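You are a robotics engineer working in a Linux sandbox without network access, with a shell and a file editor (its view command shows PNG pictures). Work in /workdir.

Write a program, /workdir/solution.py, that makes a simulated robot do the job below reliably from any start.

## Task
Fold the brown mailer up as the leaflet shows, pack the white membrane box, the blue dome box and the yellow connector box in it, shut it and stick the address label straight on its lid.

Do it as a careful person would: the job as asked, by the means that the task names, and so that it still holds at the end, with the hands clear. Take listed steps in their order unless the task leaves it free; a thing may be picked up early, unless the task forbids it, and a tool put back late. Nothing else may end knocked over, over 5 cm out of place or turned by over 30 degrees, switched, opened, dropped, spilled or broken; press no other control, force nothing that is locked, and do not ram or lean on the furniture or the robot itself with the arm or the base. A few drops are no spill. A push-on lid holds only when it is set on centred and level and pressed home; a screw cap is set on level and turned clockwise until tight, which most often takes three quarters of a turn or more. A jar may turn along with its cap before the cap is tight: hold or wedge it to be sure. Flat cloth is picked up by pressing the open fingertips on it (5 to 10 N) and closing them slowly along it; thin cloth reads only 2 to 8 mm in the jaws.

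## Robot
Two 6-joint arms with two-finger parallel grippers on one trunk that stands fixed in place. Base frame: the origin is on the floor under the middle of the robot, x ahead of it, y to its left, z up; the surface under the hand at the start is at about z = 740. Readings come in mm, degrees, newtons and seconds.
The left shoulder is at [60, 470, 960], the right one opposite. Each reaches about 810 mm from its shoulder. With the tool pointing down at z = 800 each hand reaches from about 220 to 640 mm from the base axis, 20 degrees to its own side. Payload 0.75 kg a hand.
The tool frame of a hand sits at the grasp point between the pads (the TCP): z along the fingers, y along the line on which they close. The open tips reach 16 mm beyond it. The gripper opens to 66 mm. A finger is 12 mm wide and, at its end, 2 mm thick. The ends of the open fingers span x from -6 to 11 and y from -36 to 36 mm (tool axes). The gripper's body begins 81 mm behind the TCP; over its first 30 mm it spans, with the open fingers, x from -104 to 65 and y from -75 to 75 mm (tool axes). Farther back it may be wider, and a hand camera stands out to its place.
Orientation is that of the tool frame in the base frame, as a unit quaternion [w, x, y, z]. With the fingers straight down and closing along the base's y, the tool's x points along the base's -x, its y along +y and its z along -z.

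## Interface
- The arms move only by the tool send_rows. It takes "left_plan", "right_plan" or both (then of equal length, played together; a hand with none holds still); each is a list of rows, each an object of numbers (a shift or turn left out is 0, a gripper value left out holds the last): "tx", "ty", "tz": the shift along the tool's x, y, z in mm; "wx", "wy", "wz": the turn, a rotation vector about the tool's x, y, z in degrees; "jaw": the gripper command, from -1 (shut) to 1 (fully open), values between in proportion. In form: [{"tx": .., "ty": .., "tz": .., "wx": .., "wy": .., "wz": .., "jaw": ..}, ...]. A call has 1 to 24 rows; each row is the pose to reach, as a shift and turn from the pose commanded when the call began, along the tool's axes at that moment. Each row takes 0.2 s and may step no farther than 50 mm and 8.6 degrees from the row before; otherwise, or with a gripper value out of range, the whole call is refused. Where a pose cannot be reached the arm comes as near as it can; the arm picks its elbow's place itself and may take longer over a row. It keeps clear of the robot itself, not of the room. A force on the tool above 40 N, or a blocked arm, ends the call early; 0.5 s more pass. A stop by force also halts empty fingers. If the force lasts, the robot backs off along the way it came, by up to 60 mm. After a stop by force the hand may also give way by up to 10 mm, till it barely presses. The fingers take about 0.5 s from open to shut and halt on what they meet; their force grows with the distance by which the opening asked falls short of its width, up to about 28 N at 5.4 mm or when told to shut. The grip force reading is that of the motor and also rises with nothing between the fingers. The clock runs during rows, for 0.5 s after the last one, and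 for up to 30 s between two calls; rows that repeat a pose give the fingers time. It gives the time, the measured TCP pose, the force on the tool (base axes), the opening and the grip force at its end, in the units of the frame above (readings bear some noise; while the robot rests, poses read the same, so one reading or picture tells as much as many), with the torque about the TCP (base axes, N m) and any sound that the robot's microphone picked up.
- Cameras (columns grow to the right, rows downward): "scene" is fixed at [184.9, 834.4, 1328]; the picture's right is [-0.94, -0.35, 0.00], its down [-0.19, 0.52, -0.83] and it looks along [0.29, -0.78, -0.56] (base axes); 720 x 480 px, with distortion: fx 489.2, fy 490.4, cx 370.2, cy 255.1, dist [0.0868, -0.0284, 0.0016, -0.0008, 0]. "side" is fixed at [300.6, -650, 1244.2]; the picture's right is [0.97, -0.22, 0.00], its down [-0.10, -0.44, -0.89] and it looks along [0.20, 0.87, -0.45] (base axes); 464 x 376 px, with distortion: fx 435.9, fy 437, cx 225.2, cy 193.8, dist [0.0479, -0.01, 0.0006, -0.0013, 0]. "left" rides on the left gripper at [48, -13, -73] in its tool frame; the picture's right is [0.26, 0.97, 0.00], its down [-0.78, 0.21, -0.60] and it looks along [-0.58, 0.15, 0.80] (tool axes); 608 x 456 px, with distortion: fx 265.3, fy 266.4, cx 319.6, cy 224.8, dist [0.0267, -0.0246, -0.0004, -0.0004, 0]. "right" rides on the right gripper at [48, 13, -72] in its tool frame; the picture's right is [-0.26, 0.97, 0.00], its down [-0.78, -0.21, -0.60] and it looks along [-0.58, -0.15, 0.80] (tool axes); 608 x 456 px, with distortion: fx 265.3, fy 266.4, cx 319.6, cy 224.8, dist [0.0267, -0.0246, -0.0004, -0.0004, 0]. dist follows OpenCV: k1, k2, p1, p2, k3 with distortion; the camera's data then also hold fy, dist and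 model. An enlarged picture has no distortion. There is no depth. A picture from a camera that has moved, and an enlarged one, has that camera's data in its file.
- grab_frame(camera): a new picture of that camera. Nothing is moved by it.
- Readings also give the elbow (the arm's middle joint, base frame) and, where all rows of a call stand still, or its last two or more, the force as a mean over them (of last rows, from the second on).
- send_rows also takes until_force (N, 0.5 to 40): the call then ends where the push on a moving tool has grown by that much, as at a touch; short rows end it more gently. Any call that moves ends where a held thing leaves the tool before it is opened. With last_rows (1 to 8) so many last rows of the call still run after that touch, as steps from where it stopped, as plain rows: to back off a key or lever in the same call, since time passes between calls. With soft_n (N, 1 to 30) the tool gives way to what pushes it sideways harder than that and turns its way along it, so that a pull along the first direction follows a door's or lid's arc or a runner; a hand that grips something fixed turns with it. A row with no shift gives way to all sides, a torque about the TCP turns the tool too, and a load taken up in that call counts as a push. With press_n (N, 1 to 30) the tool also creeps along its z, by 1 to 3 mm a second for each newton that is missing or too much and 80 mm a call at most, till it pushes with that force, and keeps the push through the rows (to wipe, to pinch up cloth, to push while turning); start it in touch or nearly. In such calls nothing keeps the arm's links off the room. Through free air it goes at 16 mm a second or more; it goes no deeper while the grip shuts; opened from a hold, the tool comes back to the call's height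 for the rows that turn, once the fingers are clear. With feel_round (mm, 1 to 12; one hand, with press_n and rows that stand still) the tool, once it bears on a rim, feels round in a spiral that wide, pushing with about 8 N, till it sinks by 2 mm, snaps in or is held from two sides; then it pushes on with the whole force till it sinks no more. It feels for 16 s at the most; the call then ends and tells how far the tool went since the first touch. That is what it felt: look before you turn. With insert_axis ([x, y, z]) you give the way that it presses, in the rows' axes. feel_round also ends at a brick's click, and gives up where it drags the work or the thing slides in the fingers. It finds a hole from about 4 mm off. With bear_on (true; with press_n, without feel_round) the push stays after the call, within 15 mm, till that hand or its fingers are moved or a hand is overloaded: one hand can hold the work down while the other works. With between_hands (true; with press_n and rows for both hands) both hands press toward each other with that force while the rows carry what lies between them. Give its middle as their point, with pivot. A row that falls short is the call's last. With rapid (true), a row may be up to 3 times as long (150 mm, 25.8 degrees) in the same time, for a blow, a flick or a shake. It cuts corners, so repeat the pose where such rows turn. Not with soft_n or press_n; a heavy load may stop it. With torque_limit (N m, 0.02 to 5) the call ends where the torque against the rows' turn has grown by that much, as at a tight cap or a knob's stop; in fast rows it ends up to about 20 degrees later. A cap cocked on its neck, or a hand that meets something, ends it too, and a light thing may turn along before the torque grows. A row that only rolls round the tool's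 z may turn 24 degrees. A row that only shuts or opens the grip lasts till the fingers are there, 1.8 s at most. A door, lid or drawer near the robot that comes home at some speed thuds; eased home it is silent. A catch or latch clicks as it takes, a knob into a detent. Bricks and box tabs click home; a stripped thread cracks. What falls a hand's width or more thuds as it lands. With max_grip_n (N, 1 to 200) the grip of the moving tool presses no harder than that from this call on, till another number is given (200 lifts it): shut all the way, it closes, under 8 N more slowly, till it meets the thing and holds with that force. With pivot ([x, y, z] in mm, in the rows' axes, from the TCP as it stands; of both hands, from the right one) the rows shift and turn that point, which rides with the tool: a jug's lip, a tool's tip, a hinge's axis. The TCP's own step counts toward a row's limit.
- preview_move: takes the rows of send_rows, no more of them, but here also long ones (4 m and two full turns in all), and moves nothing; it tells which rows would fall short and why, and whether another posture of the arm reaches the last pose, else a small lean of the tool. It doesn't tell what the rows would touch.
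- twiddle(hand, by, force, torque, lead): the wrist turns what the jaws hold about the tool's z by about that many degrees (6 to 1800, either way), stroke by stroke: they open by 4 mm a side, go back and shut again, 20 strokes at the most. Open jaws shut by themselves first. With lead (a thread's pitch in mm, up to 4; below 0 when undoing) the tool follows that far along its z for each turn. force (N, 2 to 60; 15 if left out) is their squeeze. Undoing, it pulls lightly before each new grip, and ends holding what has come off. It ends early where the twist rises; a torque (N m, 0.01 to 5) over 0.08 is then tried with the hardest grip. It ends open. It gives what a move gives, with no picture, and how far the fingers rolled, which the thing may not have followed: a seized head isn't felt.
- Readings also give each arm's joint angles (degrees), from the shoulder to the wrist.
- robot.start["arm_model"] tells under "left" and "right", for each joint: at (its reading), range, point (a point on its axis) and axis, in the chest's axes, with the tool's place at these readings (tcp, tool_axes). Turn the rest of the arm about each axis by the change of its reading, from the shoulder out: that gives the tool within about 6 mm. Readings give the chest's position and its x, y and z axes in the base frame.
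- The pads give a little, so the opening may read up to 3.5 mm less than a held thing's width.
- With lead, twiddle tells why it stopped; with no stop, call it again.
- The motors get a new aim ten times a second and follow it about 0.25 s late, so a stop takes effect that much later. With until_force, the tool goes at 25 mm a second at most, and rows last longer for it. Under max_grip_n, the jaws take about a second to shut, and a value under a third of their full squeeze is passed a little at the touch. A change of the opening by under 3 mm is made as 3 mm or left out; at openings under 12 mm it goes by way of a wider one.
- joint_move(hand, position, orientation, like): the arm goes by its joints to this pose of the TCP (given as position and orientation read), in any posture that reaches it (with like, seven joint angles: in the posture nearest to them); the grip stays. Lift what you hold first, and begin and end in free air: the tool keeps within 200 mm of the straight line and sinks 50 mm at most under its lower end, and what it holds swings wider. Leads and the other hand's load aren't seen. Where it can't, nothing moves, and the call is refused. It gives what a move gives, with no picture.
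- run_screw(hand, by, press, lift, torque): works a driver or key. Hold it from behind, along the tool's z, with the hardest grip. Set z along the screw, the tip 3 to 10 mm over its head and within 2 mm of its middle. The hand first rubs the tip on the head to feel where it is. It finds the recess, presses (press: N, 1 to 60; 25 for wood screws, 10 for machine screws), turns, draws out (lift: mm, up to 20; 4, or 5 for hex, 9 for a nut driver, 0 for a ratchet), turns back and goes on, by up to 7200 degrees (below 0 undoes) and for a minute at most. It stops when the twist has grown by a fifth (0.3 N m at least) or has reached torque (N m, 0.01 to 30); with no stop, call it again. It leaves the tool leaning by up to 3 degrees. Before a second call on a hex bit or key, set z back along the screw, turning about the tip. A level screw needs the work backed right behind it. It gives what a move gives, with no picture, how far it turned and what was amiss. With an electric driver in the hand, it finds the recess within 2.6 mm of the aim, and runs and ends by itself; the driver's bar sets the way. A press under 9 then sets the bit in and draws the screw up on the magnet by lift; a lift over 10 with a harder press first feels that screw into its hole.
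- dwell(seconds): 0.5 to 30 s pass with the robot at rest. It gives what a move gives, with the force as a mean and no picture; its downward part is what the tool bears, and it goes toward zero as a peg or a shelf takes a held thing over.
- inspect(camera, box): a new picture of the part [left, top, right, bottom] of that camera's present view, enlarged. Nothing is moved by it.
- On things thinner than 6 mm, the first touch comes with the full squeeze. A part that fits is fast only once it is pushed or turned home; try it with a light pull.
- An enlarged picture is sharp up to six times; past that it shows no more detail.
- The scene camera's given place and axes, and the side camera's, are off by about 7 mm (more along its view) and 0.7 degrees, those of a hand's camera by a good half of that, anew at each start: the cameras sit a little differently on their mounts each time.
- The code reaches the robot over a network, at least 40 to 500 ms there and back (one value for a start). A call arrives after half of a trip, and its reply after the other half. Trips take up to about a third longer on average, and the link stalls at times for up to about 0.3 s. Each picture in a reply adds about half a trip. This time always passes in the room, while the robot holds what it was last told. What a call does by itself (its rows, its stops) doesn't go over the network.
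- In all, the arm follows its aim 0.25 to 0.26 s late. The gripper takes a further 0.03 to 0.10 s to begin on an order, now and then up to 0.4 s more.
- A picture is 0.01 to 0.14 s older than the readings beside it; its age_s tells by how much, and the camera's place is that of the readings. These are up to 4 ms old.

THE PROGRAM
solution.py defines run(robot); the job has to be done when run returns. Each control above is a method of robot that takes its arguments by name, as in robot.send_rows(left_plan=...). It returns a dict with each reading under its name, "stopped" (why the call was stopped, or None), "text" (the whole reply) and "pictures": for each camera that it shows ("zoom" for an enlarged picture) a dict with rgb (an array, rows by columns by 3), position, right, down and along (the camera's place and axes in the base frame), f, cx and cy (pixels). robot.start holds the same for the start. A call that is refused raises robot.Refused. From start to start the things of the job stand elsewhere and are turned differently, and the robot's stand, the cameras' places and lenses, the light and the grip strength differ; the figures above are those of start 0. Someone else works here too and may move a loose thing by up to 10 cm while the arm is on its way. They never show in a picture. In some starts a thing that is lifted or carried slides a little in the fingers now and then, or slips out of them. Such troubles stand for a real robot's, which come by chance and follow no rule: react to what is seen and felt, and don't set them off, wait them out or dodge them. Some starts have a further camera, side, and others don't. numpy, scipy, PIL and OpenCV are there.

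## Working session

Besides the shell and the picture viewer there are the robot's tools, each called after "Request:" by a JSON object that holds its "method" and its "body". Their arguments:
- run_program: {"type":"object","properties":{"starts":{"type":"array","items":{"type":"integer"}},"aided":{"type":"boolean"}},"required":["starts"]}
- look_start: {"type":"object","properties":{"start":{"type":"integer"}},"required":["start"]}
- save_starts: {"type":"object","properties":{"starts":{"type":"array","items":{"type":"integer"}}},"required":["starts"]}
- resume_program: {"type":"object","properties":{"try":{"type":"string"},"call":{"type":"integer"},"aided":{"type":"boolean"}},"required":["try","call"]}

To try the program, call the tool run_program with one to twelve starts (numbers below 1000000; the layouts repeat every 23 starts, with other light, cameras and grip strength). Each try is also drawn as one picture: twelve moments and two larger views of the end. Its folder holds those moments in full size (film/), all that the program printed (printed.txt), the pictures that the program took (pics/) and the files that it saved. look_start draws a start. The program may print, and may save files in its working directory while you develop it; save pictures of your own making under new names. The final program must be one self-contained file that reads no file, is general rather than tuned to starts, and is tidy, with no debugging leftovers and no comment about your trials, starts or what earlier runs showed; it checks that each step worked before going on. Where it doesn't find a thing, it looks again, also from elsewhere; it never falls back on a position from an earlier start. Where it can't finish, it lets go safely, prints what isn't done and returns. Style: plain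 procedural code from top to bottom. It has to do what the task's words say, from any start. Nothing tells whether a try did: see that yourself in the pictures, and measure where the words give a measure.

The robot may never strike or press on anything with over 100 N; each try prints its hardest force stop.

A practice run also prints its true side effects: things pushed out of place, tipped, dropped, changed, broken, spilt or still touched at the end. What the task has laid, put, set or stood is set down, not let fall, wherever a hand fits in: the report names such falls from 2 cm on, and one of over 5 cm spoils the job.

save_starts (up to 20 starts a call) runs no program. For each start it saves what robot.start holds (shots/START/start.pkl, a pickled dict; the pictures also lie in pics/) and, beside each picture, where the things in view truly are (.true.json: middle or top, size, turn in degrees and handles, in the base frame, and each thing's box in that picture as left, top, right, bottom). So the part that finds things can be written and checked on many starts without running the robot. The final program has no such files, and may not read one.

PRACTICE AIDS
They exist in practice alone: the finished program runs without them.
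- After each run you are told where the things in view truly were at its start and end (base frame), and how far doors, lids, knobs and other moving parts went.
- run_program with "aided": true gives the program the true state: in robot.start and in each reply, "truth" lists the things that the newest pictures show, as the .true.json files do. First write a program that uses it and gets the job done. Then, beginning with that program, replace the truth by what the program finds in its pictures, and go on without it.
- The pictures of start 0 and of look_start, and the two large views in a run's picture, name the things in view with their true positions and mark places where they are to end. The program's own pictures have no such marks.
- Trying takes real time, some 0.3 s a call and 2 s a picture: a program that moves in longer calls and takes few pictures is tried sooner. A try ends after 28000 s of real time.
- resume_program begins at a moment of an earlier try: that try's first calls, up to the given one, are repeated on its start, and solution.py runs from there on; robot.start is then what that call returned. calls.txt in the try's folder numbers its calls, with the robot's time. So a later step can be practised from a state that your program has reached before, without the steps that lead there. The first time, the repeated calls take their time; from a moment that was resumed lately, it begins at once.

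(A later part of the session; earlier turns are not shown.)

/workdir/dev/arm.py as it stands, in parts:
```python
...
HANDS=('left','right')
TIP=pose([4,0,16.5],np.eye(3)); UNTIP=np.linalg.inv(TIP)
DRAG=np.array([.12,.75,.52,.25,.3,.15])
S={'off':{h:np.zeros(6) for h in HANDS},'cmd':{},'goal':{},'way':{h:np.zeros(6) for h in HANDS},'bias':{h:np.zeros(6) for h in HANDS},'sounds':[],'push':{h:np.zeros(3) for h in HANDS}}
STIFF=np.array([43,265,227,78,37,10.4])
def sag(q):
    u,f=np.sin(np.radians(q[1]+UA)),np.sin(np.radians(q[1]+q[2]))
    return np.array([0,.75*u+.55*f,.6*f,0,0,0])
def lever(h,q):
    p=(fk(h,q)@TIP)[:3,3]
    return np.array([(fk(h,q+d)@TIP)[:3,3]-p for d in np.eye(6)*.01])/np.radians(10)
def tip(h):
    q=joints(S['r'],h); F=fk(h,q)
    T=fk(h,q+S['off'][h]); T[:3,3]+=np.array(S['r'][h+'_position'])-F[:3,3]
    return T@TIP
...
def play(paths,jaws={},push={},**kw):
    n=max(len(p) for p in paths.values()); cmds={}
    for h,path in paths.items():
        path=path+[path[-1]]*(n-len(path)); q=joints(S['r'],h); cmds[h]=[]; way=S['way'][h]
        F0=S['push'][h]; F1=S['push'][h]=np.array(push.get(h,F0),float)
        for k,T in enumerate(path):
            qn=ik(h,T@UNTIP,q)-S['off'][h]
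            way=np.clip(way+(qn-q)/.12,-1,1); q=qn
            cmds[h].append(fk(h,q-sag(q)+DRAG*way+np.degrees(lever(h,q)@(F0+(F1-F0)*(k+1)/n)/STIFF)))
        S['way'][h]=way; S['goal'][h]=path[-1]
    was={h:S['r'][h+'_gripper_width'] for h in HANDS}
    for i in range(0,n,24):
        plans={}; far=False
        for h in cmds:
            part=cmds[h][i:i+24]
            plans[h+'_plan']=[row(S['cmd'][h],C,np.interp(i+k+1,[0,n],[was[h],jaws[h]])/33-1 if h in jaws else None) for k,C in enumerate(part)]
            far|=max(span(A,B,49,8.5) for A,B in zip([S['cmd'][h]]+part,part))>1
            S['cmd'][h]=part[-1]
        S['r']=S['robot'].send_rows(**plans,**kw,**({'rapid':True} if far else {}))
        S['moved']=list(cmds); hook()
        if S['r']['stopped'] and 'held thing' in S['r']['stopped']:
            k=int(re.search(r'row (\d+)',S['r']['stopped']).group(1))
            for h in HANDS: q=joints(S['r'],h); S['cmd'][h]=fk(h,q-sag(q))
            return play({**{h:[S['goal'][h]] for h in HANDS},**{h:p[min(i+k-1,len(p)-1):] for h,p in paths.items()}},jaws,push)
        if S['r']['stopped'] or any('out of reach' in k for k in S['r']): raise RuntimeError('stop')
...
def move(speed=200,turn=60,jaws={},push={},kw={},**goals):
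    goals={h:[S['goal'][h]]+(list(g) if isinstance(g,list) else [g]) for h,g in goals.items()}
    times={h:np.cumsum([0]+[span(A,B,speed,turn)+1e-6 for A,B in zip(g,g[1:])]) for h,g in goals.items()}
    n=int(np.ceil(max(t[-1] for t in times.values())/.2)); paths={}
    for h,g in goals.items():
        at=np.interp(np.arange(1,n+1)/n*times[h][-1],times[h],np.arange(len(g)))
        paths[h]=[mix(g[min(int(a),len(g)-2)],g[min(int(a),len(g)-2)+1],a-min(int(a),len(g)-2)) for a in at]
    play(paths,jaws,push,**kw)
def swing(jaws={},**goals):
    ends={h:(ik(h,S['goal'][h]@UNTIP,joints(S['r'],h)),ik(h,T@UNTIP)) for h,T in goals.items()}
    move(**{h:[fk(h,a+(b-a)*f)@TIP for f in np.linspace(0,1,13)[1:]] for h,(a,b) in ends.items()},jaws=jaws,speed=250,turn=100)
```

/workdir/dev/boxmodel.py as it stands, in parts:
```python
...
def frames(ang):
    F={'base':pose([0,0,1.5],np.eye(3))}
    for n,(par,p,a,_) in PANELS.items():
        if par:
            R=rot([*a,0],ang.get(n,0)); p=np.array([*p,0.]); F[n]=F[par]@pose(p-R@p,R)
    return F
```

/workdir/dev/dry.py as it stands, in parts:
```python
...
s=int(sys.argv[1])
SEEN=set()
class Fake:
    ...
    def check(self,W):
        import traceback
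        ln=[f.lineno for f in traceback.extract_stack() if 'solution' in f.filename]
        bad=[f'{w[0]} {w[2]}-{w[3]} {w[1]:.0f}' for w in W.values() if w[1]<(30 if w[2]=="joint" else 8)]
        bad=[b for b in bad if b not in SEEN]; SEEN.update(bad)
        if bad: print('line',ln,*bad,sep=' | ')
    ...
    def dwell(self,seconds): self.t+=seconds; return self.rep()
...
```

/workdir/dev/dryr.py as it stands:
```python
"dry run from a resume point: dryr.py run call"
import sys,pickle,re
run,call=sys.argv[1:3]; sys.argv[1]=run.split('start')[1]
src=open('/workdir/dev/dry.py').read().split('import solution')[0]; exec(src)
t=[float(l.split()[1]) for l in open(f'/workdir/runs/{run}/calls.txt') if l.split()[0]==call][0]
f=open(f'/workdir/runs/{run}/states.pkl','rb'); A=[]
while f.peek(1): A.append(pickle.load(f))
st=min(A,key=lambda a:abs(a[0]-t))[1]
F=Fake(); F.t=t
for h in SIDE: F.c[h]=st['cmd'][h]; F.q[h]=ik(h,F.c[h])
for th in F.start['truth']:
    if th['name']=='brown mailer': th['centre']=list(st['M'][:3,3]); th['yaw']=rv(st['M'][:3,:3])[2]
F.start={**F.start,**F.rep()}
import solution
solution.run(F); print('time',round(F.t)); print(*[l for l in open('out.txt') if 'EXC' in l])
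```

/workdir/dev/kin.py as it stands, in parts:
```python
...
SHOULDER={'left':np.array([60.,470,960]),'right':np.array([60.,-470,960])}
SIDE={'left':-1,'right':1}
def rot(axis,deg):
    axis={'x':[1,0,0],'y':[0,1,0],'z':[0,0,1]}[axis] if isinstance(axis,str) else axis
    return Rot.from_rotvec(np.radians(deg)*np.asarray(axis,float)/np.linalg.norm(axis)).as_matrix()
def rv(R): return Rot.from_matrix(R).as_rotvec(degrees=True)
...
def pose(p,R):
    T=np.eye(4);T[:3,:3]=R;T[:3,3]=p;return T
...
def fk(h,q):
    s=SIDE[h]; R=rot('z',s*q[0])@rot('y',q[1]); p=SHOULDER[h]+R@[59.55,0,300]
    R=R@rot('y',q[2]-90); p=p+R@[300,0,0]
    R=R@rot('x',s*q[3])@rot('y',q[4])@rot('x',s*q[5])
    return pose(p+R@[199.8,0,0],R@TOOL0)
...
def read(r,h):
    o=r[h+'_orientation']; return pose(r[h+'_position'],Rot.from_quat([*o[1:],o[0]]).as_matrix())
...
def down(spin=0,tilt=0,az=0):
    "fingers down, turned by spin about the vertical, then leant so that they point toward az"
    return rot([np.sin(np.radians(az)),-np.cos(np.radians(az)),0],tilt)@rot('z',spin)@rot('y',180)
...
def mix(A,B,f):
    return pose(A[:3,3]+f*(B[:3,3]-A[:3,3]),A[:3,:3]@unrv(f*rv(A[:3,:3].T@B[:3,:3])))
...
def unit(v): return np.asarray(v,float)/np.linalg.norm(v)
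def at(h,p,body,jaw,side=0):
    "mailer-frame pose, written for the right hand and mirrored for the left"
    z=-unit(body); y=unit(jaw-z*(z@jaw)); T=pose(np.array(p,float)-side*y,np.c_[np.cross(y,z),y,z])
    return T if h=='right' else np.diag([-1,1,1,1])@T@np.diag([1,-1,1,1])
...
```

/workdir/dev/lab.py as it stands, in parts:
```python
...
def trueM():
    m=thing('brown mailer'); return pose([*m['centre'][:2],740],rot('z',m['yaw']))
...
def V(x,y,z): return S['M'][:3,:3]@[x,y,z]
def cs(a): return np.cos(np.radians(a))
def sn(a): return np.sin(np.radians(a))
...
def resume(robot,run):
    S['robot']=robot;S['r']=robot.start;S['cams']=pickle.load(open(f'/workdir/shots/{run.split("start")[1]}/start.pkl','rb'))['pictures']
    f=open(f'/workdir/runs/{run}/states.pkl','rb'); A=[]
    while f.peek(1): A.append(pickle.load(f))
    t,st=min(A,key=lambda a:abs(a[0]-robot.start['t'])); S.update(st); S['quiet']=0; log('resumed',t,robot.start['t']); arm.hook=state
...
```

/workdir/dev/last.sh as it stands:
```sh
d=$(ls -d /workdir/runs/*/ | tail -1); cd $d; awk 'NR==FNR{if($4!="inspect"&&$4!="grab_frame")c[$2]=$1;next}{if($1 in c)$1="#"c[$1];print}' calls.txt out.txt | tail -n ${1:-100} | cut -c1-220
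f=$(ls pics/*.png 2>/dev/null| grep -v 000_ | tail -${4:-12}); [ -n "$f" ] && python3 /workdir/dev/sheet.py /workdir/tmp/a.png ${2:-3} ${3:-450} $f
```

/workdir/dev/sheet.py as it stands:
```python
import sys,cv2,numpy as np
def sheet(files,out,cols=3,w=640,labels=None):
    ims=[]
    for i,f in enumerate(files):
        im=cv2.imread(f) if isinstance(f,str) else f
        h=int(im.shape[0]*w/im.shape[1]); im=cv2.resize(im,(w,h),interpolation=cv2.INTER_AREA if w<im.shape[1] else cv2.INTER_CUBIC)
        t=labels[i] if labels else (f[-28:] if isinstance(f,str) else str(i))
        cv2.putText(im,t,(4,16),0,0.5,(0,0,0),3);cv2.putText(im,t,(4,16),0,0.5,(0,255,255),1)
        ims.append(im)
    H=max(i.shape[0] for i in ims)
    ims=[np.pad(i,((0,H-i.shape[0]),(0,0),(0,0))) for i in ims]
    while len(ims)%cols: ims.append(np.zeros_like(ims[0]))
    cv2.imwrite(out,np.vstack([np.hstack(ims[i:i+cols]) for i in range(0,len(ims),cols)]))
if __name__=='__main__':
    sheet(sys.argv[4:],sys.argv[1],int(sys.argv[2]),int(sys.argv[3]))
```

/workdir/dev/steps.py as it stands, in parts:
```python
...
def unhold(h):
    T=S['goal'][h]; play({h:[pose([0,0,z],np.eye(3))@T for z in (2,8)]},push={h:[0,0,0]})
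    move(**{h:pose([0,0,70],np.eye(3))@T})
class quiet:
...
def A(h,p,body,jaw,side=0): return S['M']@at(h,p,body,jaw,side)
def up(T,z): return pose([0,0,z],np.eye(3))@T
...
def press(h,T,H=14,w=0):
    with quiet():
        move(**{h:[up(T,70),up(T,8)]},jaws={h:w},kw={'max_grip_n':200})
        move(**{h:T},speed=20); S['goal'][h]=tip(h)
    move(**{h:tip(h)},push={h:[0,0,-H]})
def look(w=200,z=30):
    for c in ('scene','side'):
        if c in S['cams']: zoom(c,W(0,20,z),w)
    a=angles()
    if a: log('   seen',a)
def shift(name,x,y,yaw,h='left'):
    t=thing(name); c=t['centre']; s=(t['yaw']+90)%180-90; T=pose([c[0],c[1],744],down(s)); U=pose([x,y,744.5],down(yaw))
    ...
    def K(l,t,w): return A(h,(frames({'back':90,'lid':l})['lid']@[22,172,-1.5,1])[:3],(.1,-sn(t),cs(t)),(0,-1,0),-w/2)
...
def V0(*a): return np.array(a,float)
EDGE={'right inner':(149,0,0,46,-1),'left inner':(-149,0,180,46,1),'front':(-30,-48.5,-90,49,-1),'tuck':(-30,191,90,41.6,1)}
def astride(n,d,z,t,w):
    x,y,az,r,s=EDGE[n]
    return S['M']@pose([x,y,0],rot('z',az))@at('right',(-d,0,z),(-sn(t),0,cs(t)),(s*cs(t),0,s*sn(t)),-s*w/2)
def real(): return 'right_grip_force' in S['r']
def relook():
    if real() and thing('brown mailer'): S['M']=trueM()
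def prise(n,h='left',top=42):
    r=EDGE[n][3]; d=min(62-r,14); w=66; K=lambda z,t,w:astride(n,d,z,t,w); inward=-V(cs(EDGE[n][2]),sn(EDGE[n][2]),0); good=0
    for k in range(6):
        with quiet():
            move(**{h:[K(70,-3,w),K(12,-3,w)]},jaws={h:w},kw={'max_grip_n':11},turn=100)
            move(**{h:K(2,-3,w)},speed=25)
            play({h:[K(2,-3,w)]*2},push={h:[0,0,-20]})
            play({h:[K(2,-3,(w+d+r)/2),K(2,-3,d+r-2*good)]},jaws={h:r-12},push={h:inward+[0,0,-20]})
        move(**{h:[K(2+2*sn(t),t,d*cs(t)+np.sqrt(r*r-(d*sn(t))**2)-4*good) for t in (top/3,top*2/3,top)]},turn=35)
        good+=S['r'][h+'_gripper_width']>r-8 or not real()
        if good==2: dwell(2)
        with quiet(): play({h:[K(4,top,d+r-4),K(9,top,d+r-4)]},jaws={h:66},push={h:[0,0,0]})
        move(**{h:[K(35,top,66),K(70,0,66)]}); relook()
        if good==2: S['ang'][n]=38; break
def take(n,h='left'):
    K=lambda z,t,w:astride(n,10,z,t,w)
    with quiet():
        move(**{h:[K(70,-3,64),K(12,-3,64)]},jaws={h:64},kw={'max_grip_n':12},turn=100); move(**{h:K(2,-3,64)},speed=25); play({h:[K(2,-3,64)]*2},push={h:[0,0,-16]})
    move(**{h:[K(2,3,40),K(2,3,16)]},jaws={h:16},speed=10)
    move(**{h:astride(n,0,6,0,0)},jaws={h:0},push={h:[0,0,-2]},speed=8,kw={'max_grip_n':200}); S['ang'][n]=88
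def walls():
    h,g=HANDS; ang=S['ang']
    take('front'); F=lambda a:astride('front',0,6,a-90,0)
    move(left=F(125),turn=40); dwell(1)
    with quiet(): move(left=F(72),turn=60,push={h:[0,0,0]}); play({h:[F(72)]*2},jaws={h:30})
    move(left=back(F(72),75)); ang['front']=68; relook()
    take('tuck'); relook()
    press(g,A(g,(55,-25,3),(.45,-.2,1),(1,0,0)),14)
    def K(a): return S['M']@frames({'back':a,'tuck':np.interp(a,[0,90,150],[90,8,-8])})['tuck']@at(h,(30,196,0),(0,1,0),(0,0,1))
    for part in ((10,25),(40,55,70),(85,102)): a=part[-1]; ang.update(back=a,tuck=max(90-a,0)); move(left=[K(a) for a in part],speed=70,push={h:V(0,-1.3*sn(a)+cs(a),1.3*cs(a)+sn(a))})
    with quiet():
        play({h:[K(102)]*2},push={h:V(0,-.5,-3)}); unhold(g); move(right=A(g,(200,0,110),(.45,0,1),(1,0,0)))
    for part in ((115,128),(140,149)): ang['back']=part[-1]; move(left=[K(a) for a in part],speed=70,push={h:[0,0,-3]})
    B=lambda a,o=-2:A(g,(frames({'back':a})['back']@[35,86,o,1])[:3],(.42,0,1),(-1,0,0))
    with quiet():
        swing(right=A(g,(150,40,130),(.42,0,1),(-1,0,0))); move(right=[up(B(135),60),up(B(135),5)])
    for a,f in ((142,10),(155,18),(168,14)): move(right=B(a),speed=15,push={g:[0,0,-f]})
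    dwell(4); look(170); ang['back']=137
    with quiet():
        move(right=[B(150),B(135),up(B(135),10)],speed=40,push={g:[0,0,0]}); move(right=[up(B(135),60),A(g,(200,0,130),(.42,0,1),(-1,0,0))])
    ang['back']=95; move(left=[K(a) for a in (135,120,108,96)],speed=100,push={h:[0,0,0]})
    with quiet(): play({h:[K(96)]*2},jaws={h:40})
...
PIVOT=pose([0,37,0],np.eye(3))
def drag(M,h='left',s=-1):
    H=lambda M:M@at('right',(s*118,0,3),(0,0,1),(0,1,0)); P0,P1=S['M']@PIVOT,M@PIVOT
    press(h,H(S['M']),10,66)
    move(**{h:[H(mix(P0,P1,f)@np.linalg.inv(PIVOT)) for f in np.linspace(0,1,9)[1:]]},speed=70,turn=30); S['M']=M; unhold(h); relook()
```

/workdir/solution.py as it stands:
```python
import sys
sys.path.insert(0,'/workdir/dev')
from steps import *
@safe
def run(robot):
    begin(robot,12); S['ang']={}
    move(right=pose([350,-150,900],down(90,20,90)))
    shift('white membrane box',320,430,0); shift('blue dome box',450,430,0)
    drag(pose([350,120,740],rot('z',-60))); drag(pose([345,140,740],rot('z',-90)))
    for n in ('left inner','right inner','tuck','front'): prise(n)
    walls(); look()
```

```bash
cd /workdir; python3 - <<'E'
s=open('dev/steps.py').read()
s=s.replace("EDGE={'right inner':(149,0,0,46,-1),'left inner':(-149,0,180,46,1),'front':(-30,-48.5,-90,49,-1),'tuck':(-30,191,90,41.6,1)}",
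"EDGE={'right inner':(149,-15,0,46,-1,-.2),'left inner':(-149,0,180,46,1,0),'front':(-30,-48.5,-90,49,1,0),'tuck':(-35,191,90,41.6,-1,.2)}")
s=s.replace("x,y,az,r,s=EDGE[n]","x,y,az,r,s,k=EDGE[n]").replace("(-d,0,z),(-sn(t),0,cs(t))","(-d,0,z+5*abs(k)),(-sn(t),k,cs(t))")
s=s.replace("@at(h,(30,196,0),(0,1,0),(0,0,1))","@at(h,(35,196,0),(.2,1,0),(0,0,1))")
s=s.replace("""    for part in ((10,25),(40,55,70),(85,102)): a=part[-1]; ang.update(back=a,tuck=max(90-a,0)); move(left=[K(a) for a in part],speed=70,""",
"""    M0=S['M']; H=np.linalg.inv(M0)@S['goal'][g]
    for part in ((10,25),(40,55,70),(85,102)): a=part[-1]; S['M']=mix(M0,pose([398,100,740],rot('z',-90)),(a-25)/77); ang.update(back=a,tuck=max(90-a,0)); move(left=[K(a) for a in part],right=S['M']@H,speed=70,""")
s=s.replace("press(g,A(g,(55,-25,3),(.45,-.2,1),(1,0,0)),14)","press(g,A(g,(55,-25,3),(.45,-.35,1),(1,0,0)),14)")
s=s.replace("@[35,86,o,1])[:3],(.42,0,1)","@[35,86,o,1])[:3],(.5,0,1)")
a=s.index("    with quiet():\n        swing(left=A(h,(150,-40,200)"); b=s.index("PIVOT=")
s=s[:a]+'''    with quiet():
        move(left=A(h,(150,-20,230),(.1,-.1,1),(0,-1,0))); swing(left=A(h,(150,-60,170),(.1,-.15,1),(1,0,0)),right=A(g,(170,-70,130),(.45,-.2,1),(1,0,0)),jaws={h:0})
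    press(h,A(h,(55,-10,3),(.15,-.2,1),(1,0,0)),18)
    F=lambda a,o=-3:A(g,(frames({'front':a})['front']@[45,-87,o,1])[:3],(.55,-.05-.3*np.clip((a-100)/50,0,1),1),(1,0,0))
    with quiet(): move(right=[up(F(60,-20),60),F(60,-20)])
    move(right=[F(a) for a in (80,100,120,138)],speed=60,push={g:V(0,2.5,-3)})
    for a,f in ((152,14),(168,12)): move(right=F(a),speed=15,push={g:V(0,1.5,-f)})
    dwell(4); look(170)
    move(right=[F(140),F(120),F(100),F(85,-10),up(F(85,-10),60)],push={g:[0,0,0]},speed=80); ang['front']=95; unhold(h); relook()
'''+s[b:]
open('dev/steps.py','w').write(s)
s=open('dev/dry.py').read()
s=s.replace("""        bad=[b for b in bad if b not in SEEN]; SEEN.update(bad)""","""        import re; key=lambda b:(tuple(ln),re.sub(r'\\[.*','',b) if 'joint' in b else b.rsplit(' ',1)[0]); val=lambda b:float(b.split()[-1])
        bad=[b for b in bad if val(b)<SEEN.get(key(b),99)-5]; SEEN.update({key(b):val(b) for b in bad})""").replace("SEEN=set()","SEEN={}").replace("if 'solution' in f.filename]","if 'solution' in f.filename or 'steps' in f.filename][:2]").replace("(30 if w[2]","(20 if w[2]")
open('dev/dry.py','w').write(s)
E
python3 dev/dry.py 12; grep EXC tmp/out.txt
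```

```text
line | [10, 194] | left joint-[  36.0   39.0  103.0 -104.0   14.0  222.0] -93
line | [10, 197] | left joint-[  36.0   38.0  103.0 -101.0   13.0  219.0] -87
line | [10, 198] | left joint-[ 36.0  35.0 101.0 -76.0  13.0 192.0] -35
line | [11, 210] | left joint-[ 60.0  25.0 123.0 -36.0  27.0 181.0] -13
line | [11, 211] | left joint-[ 64.0  12.0 124.0 -26.0  39.0 174.0] 3
line | [11, 213] | right d405-platform -2
line | [11, 216] | left rail-tuck -12 | left joint-[ 29.0  43.0  71.0  10.0  59.0 295.0] -239 | right d405-platform -5
line | [11, 216] | left joint-[ 36.0  29.0  81.0   7.0  59.0 302.0] -254
line | [11, 216] | left joint-[ 45.0  18.0  99.0  -5.0  43.0 317.0] -284
line | [11, 218] | left joint-[ 45.0  18.0  99.0  -5.0  43.0 317.0] -284
line | [11, 219] | left joint-[ 60.0  13.0 121.0 -57.0  28.0 374.0] -398
line | [11, 219] | left joint-[ 72.0  22.0 129.0 -97.0  42.0 422.0] -494
line | [11, 222] | left joint-[ 72.0  22.0 129.0 -97.0  42.0 422.0] -494
line | [11, 223] | left joint-[ 72.0  22.0 129.0 -97.0  42.0 422.0] -494
line | [11, 226] | left joint-[ 72.0  22.0 129.0 -97.0  42.0 422.0] -494 | right cam-lid 5
line | [11, 227] | left joint-[ 68.0  18.0 128.0 -87.0  35.0 409.0] -468
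line | [11, 228] | left joint-[ 42.0  22.0  92.0   0.0  49.0 311.0] -272
line | [11, 229] | left joint-[ 42.0  15.0  91.0   0.0  58.0 311.0] -272
line | [11, 231] | left joint-[ 40.0  10.0  95.0   1.0  61.0 309.0] -268
line | [11, 232] | left cam-tuck 2
line | [11, 232] | left cam-left wing 3
line | [11, 234] | left cam-left wing 4
line | [11, 235] | left cam-left wing 4
line | [11, 236] | left cam-left wing 4
line | [11, 238] | left cam-left wing 4
line | [11, 238] | left cam-tuck -1
time 212
```

```bash
cd /workdir; python3 - <<'E'
s=open('dev/steps.py').read()
s=s.replace("-90,49,1,0),'tuck':(-35,191,90,41.6,-1,.2)","-90,49,-1,0),'tuck':(-35,191,90,41.6,1,.2)")
s=s.replace("(55,-25,3),(.45,-.35,1)","(60,-25,3),(.55,-.25,1)").replace("(85,102)","(85,100)").replace("K(102)","K(100)").replace("/77","/75")
s=s.replace("(55,-10,3),(.15,-.2,1)","(55,-18,3),(.15,-.25,1)")
open('dev/steps.py','w').write(s)
E
python3 dev/dry.py 12; grep EXC tmp/out.txt
```

```text
line | [11, 213] | right d405-platform 7
line | [11, 216] | left rail-tuck -3 | right d405-platform 5
line | [11, 216] | left rail-tuck -12
line | [11, 226] | right cam-lid 5
time 207
```

Request:
{"method": "run_program", "body": {"starts": [12], "aided": true}}

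```text
start 12: the program ran to its end; ended at 44 s after 30 calls; force stops 1, the hardest at 41 N; side effects: none; picture: runs/072_start12/film.png
truly, at the start (base frame, mm): brown mailer middle [395.0, 18.0, 741.0], turned -88.0 degrees; white membrane box middle [310.0, 208.0, 748.0], turned -102.0 degrees; brown mailer inside top [399.0, 18.0, 743.0], turned -88.0 degrees; blue dome box middle [494.0, 276.0, 748.0], turned -14.0 degrees; yellow connector box middle [623.0, 177.0, 748.0], turned -95.0 degrees; address label middle [299.0, -358.0, 815.0], turned -80.0 degrees; brown mailer right front ear middle [328.0, -95.0, 741.0], turned to -0.0 degrees (shut 90.0, open 0.0); brown mailer right outer wall middle [400.0, -100.0, 741.0], turned to -0.0 degrees (shut 90.0, open 0.0); brown mailer right wall top middle [401.0, -128.0, 741.0], turned to 0.0 degrees (shut 90.0, open 0.0); brown mailer right inner wall middle [402.0, -155.0, 741.0], turned to 0.0 degrees (shut 90.0, open 0.0); brown mailer front wall middle [322.0, 15.0, 741.0], turned to 0.0 degrees (shut 90.0, open 0.0); brown mailer right back ear middle [471.0, -90.0, 741.0], turned to 0.0 degrees (shut 90.0, open 0.0); brown mailer back wall middle [468.0, 21.0, 741.0], turned to -0.0 degrees (shut 90.0, open 0.0); brown mailer left inner wall middle [388.0, 191.0, 741.0], turned to 0.0 degrees (shut 90.0, open 0.0); brown mailer left wall top middle [389.0, 164.0, 741.0], turned to 0.0 degrees (shut 90.0, open 0.0); brown mailer right lid wing middle [544.0, -76.0, 741.0], turned to 0.0 degrees (shut 90.0, open 0.0)
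truly, at the end (base frame, mm): brown mailer middle [353.0, 132.0, 742.0], turned -84.0 degrees; white membrane box middle [320.0, 432.0, 748.0], turned 180.0 degrees; brown mailer inside top [356.0, 132.0, 743.0], turned -84.0 degrees; blue dome box middle [447.0, 428.0, 748.0], turned 0.0 degrees; yellow connector box middle [623.0, 177.0, 748.0], turned -95.0 degrees; address label middle [299.0, -358.0, 815.0], turned -80.0 degrees; brown mailer left inner wall middle [334.0, 304.0, 742.0], turned to 0.1 degrees (shut 90.0, open 0.0); brown mailer left wall top middle [337.0, 277.0, 742.0], turned to 0.5 degrees (shut 90.0, open 0.0); brown mailer left outer wall middle [340.0, 249.0, 741.0], turned to -0.0 degrees (shut 90.0, open 0.0); brown mailer left back ear middle [412.0, 249.0, 742.0], turned to 0.1 degrees (shut 90.0, open 0.0); brown mailer left front ear middle [269.0, 234.0, 742.0], turned to 0.1 degrees (shut 90.0, open 0.0); brown mailer left lid wing middle [486.0, 246.0, 742.0], turned to 0.1 degrees (shut 90.0, open 0.0); brown mailer back wall middle [425.0, 140.0, 741.0], turned to 0.0 degrees (shut 90.0, open 0.0); brown mailer front wall middle [280.0, 124.0, 742.0], turned to 0.1 degrees (shut 90.0, open 0.0); brown mailer right inner wall middle [371.0, -40.0, 742.0], turned to 0.0 degrees (shut 90.0, open 0.0); brown mailer lid middle [496.0, 147.0, 742.0], turned to 0.0 degrees (shut 90.0, open 0.0)
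truly, parts that move: brown mailer right front ear turns from 90 (shut) to 0 (open) degrees: -0 at the start, -0 to -0 on the way, 0 at the end; brown mailer right outer wall turns from 90 (shut) to 0 (open) degrees: -0 at the start, -0 to -0 on the way, 0 at the end; brown mailer right wall top turns from 90 (shut) to 0 (open) degrees: 0 at the start, 0 to 0 on the way, 0 at the end; brown mailer right inner wall turns from 90 (shut) to 0 (open) degrees: 0 at the start, 0 to 0 on the way, 0 at the end; brown mailer front wall turns from 90 (shut) to 0 (open) degrees: 0 at the start, 0 to 0.1 on the way, 0.1 at the end; brown mailer right back ear turns from 90 (shut) to 0 (open) degrees: 0 at the start, 0 to 0 on the way, 0 at the end; brown mailer back wall turns from 90 (shut) to 0 (open) degrees: -0 at the start, -0 to -0 on the way, 0 at the end; brown mailer left inner wall turns from 90 (shut) to 0 (open) degrees: 0 at the start, 0 to 0.1 on the way, 0.1 at the end
```

```bash
cd /workdir; bash dev/last.sh 90 3 420 6
```

```text
#3 7 r166,-48,159 e-1,3,-1 w66/0 F1 395,18,741,-88,0
#6 8 l-193,-78,4 e-1,1,-0 w55/13 F4 394,18,742,-87,0
#7 8 l-417,-62,4 e-2,-1,-1 w55/13 F16
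#12 8 l-255,109,4 e-0,1,-0 w35/13 F2
#13 8 l-408,66,5 e2,-3,0 w35/14 F2
#18 9 l-118,-1,4 e-0,0,-0 w66/0 F16
#19 9 l-208,-95,3 e0,1,0 w66/0 F5 349,91,741,-72,0
#20 9 l-122,-2,9 e-4,-2,-2 w66/0 F-3 348,93,742,-72,0
#21 9 l-116,-1,74 e2,-1,1 w66/0 F-2
#24 9 l-116,2,3 e0,0,-0 w66/0 F19 349,92,742,-72,0
#25 9 l-153,40,4 e5,-8,1 w66/0 F6 353,129,741,-83,0
#26 9 l-118,1,11 e-0,1,0 w66/0 F-3 353,132,742,-84,0
#27 9 l-117,1,73 e1,1,0 w66/0 F-2
#30 10 l-168,-1,3 e-0,-1,2 w66/0 F9 stopped: stopped in row 2 (left hand): the force on the tool passed its limit at 41 N (the readings stopped in row 2 (left hand): the force on the tool passed its limit at 41 N (the re
EXC  RuntimeError('stop')
```

```bash
cd /workdir
python3 - <<'E'
s=open('dev/arm.py').read()
s=s.replace("""            cmds[h].append(fk(h,q-sag(q)+DRAG*way+np.degrees(lever(h,q)@(F0+(F1-F0)*(k+1)/n)/STIFF)))""",
"""            F=F0+(F1-F0)*(k+1)/n
            if np.linalg.norm(F)>10:
                rub=np.linalg.solve(lever(h,q,WRIST)[:3],np.radians(STIFF*DRAG*way)[:3])
                F=F-unit(F)*np.clip(np.linalg.norm(F+rub)-33,0,np.linalg.norm(F)-10)
            cmds[h].append(fk(h,q-sag(q)+DRAG*way+np.degrees(lever(h,q)@F/STIFF)))""")
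s=s.replace("""def lever(h,q):
    p=(fk(h,q)@TIP)[:3,3]
    return np.array([(fk(h,q+d)@TIP)[:3,3]-p""","""WRIST=pose([0,0,-199.8],np.eye(3))
def lever(h,q,P=TIP):
    p=(fk(h,q)@P)[:3,3]
    return np.array([(fk(h,q+d)@P)[:3,3]-p""")
open('dev/arm.py','w').write(s)
s=open('dev/steps.py').read()
s=s.replace("K=lambda z,t,w:astride(n,d,z,t,w); inward","dz=0; K=lambda z,t,w:astride(n,d,z+dz,t,w); inward")
s=s.replace("""            move(**{h:K(2,-3,w)},speed=25)
            play({h:[K(2,-3,w)]*2},push={h:[0,0,-20]})""","""            move(**{h:K(3,-3,w)},speed=25,push={h:[0,0,-4]}); dz+=tip(h)[2,3]-K(2.5,-3,w)[2,3]
            play({h:[K(2,-3,w)]*2},push={h:[0,0,-21]})""")
s=s.replace("move(**{h:K(2,-3,64)},speed=25); play({h:[K(2,-3,64)]*2}","move(**{h:K(3,0,64)},speed=25); play({h:[K(3,0,64)]*2}").replace("[K(2,3,40),K(2,3,16)]","[K(3,3,40),K(3,3,16)]")
s=s[:s.index("def drag(")]
s+='''def lean(h,p):
    for k in np.arange(0,.7,.05):
        T=pose([0,0,0],rot('z',-90))@at('right',(0,0,0),rot('z',90)@(k*unit((SHOULDER[h]-p)*[1,1,0])+[0,-.15*SIDE[h],1]),(-1,0,0)); T[:3,3]=p
        if np.linalg.norm(p-216*T[:3,2]-SHOULDER[h])<555: break
    return T
def drag(M):
    P0,P1=S['M']@PIVOT,M@PIVOT; turn=np.clip(rv(P0[:3,:3].T@P1[:3,:3])[2],-70,70)
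    H={h:[lean(h,mix(P0,P1,f)[:3,3]+rot('z',turn*(f-.5))@[0,-78*SIDE[h],3]) for f in np.linspace(0,1,7)] for h in HANDS}
    with quiet():
        move(**{h:[up(H[h][0],90),up(H[h][0],8)] for h in HANDS},jaws={h:0 for h in HANDS},kw={'max_grip_n':200})
        move(**{h:H[h][0] for h in HANDS},speed=15,push={h:[0,0,-14] for h in HANDS})
    move(**H,speed=70); S['M']=M
    with quiet(): play({h:[up(H[h][-1],z) for z in (2,8)] for h in HANDS},push={h:[0,0,0] for h in HANDS})
    move(**{h:up(H[h][-1],90) for h in HANDS}); relook()
'''
open('dev/steps.py','w').write(s)
E
cat > solution.py <<'E'
import sys
sys.path.insert(0,'/workdir/dev')
from steps import *
@safe
def run(robot):
    resume(robot,'072_start12'); S['M']=trueM()
    drag(pose([365,120,740],rot('z',-20))); drag(pose([345,140,740],rot('z',-90)))
    move(right=pose([350,-200,900],down(0,20,90)))
    for n in ('left inner','right inner','tuck','front'): prise(n)
    walls(); look()
E
python3 dev/dryr.py 072_start12 27
```

```text
line | [10, 213] | right d405-platform 7 | right joint-[ 65.0  47.0  82.0   1.0  20.0 241.0] -131
line | [10, 216] | left rail-tuck -3 | right d405-platform 5 | right joint-[ 65.0  48.0  81.0   1.0  20.0 241.0] -131
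line | [10, 216] | left rail-tuck -12
line | [10, 218] | right joint-[ 57.0  47.0  84.0  13.0  19.0 222.0] -94
line | [10, 218] | right joint-[ 57.0  38.0  84.0  10.0  27.0 226.0] -103
line | [10, 219] | right joint-[ 40.0  25.0  97.0  26.0  45.0 203.0] -57
line | [10, 222] | right joint-[ 40.0  27.0  92.0  25.0  47.0 169.0] 11
line | [10, 226] | right cam-lid 5
time 221
```

```bash
cd /workdir; ls; cat solution.py
```

```text
dev
pics
runs
shots
solution.py
start0
tmp
import sys
sys.path.insert(0,'/workdir/dev')
from steps import *
@safe
def run(robot):
    resume(robot,'072_start12'); S['M']=trueM()
    drag(pose([365,120,740],rot('z',-20))); drag(pose([345,140,740],rot('z',-90)))
    move(right=pose([350,-200,900],down(0,20,90)))
    for n in ('left inner','right inner','tuck','front'): prise(n)
    walls(); look()
```

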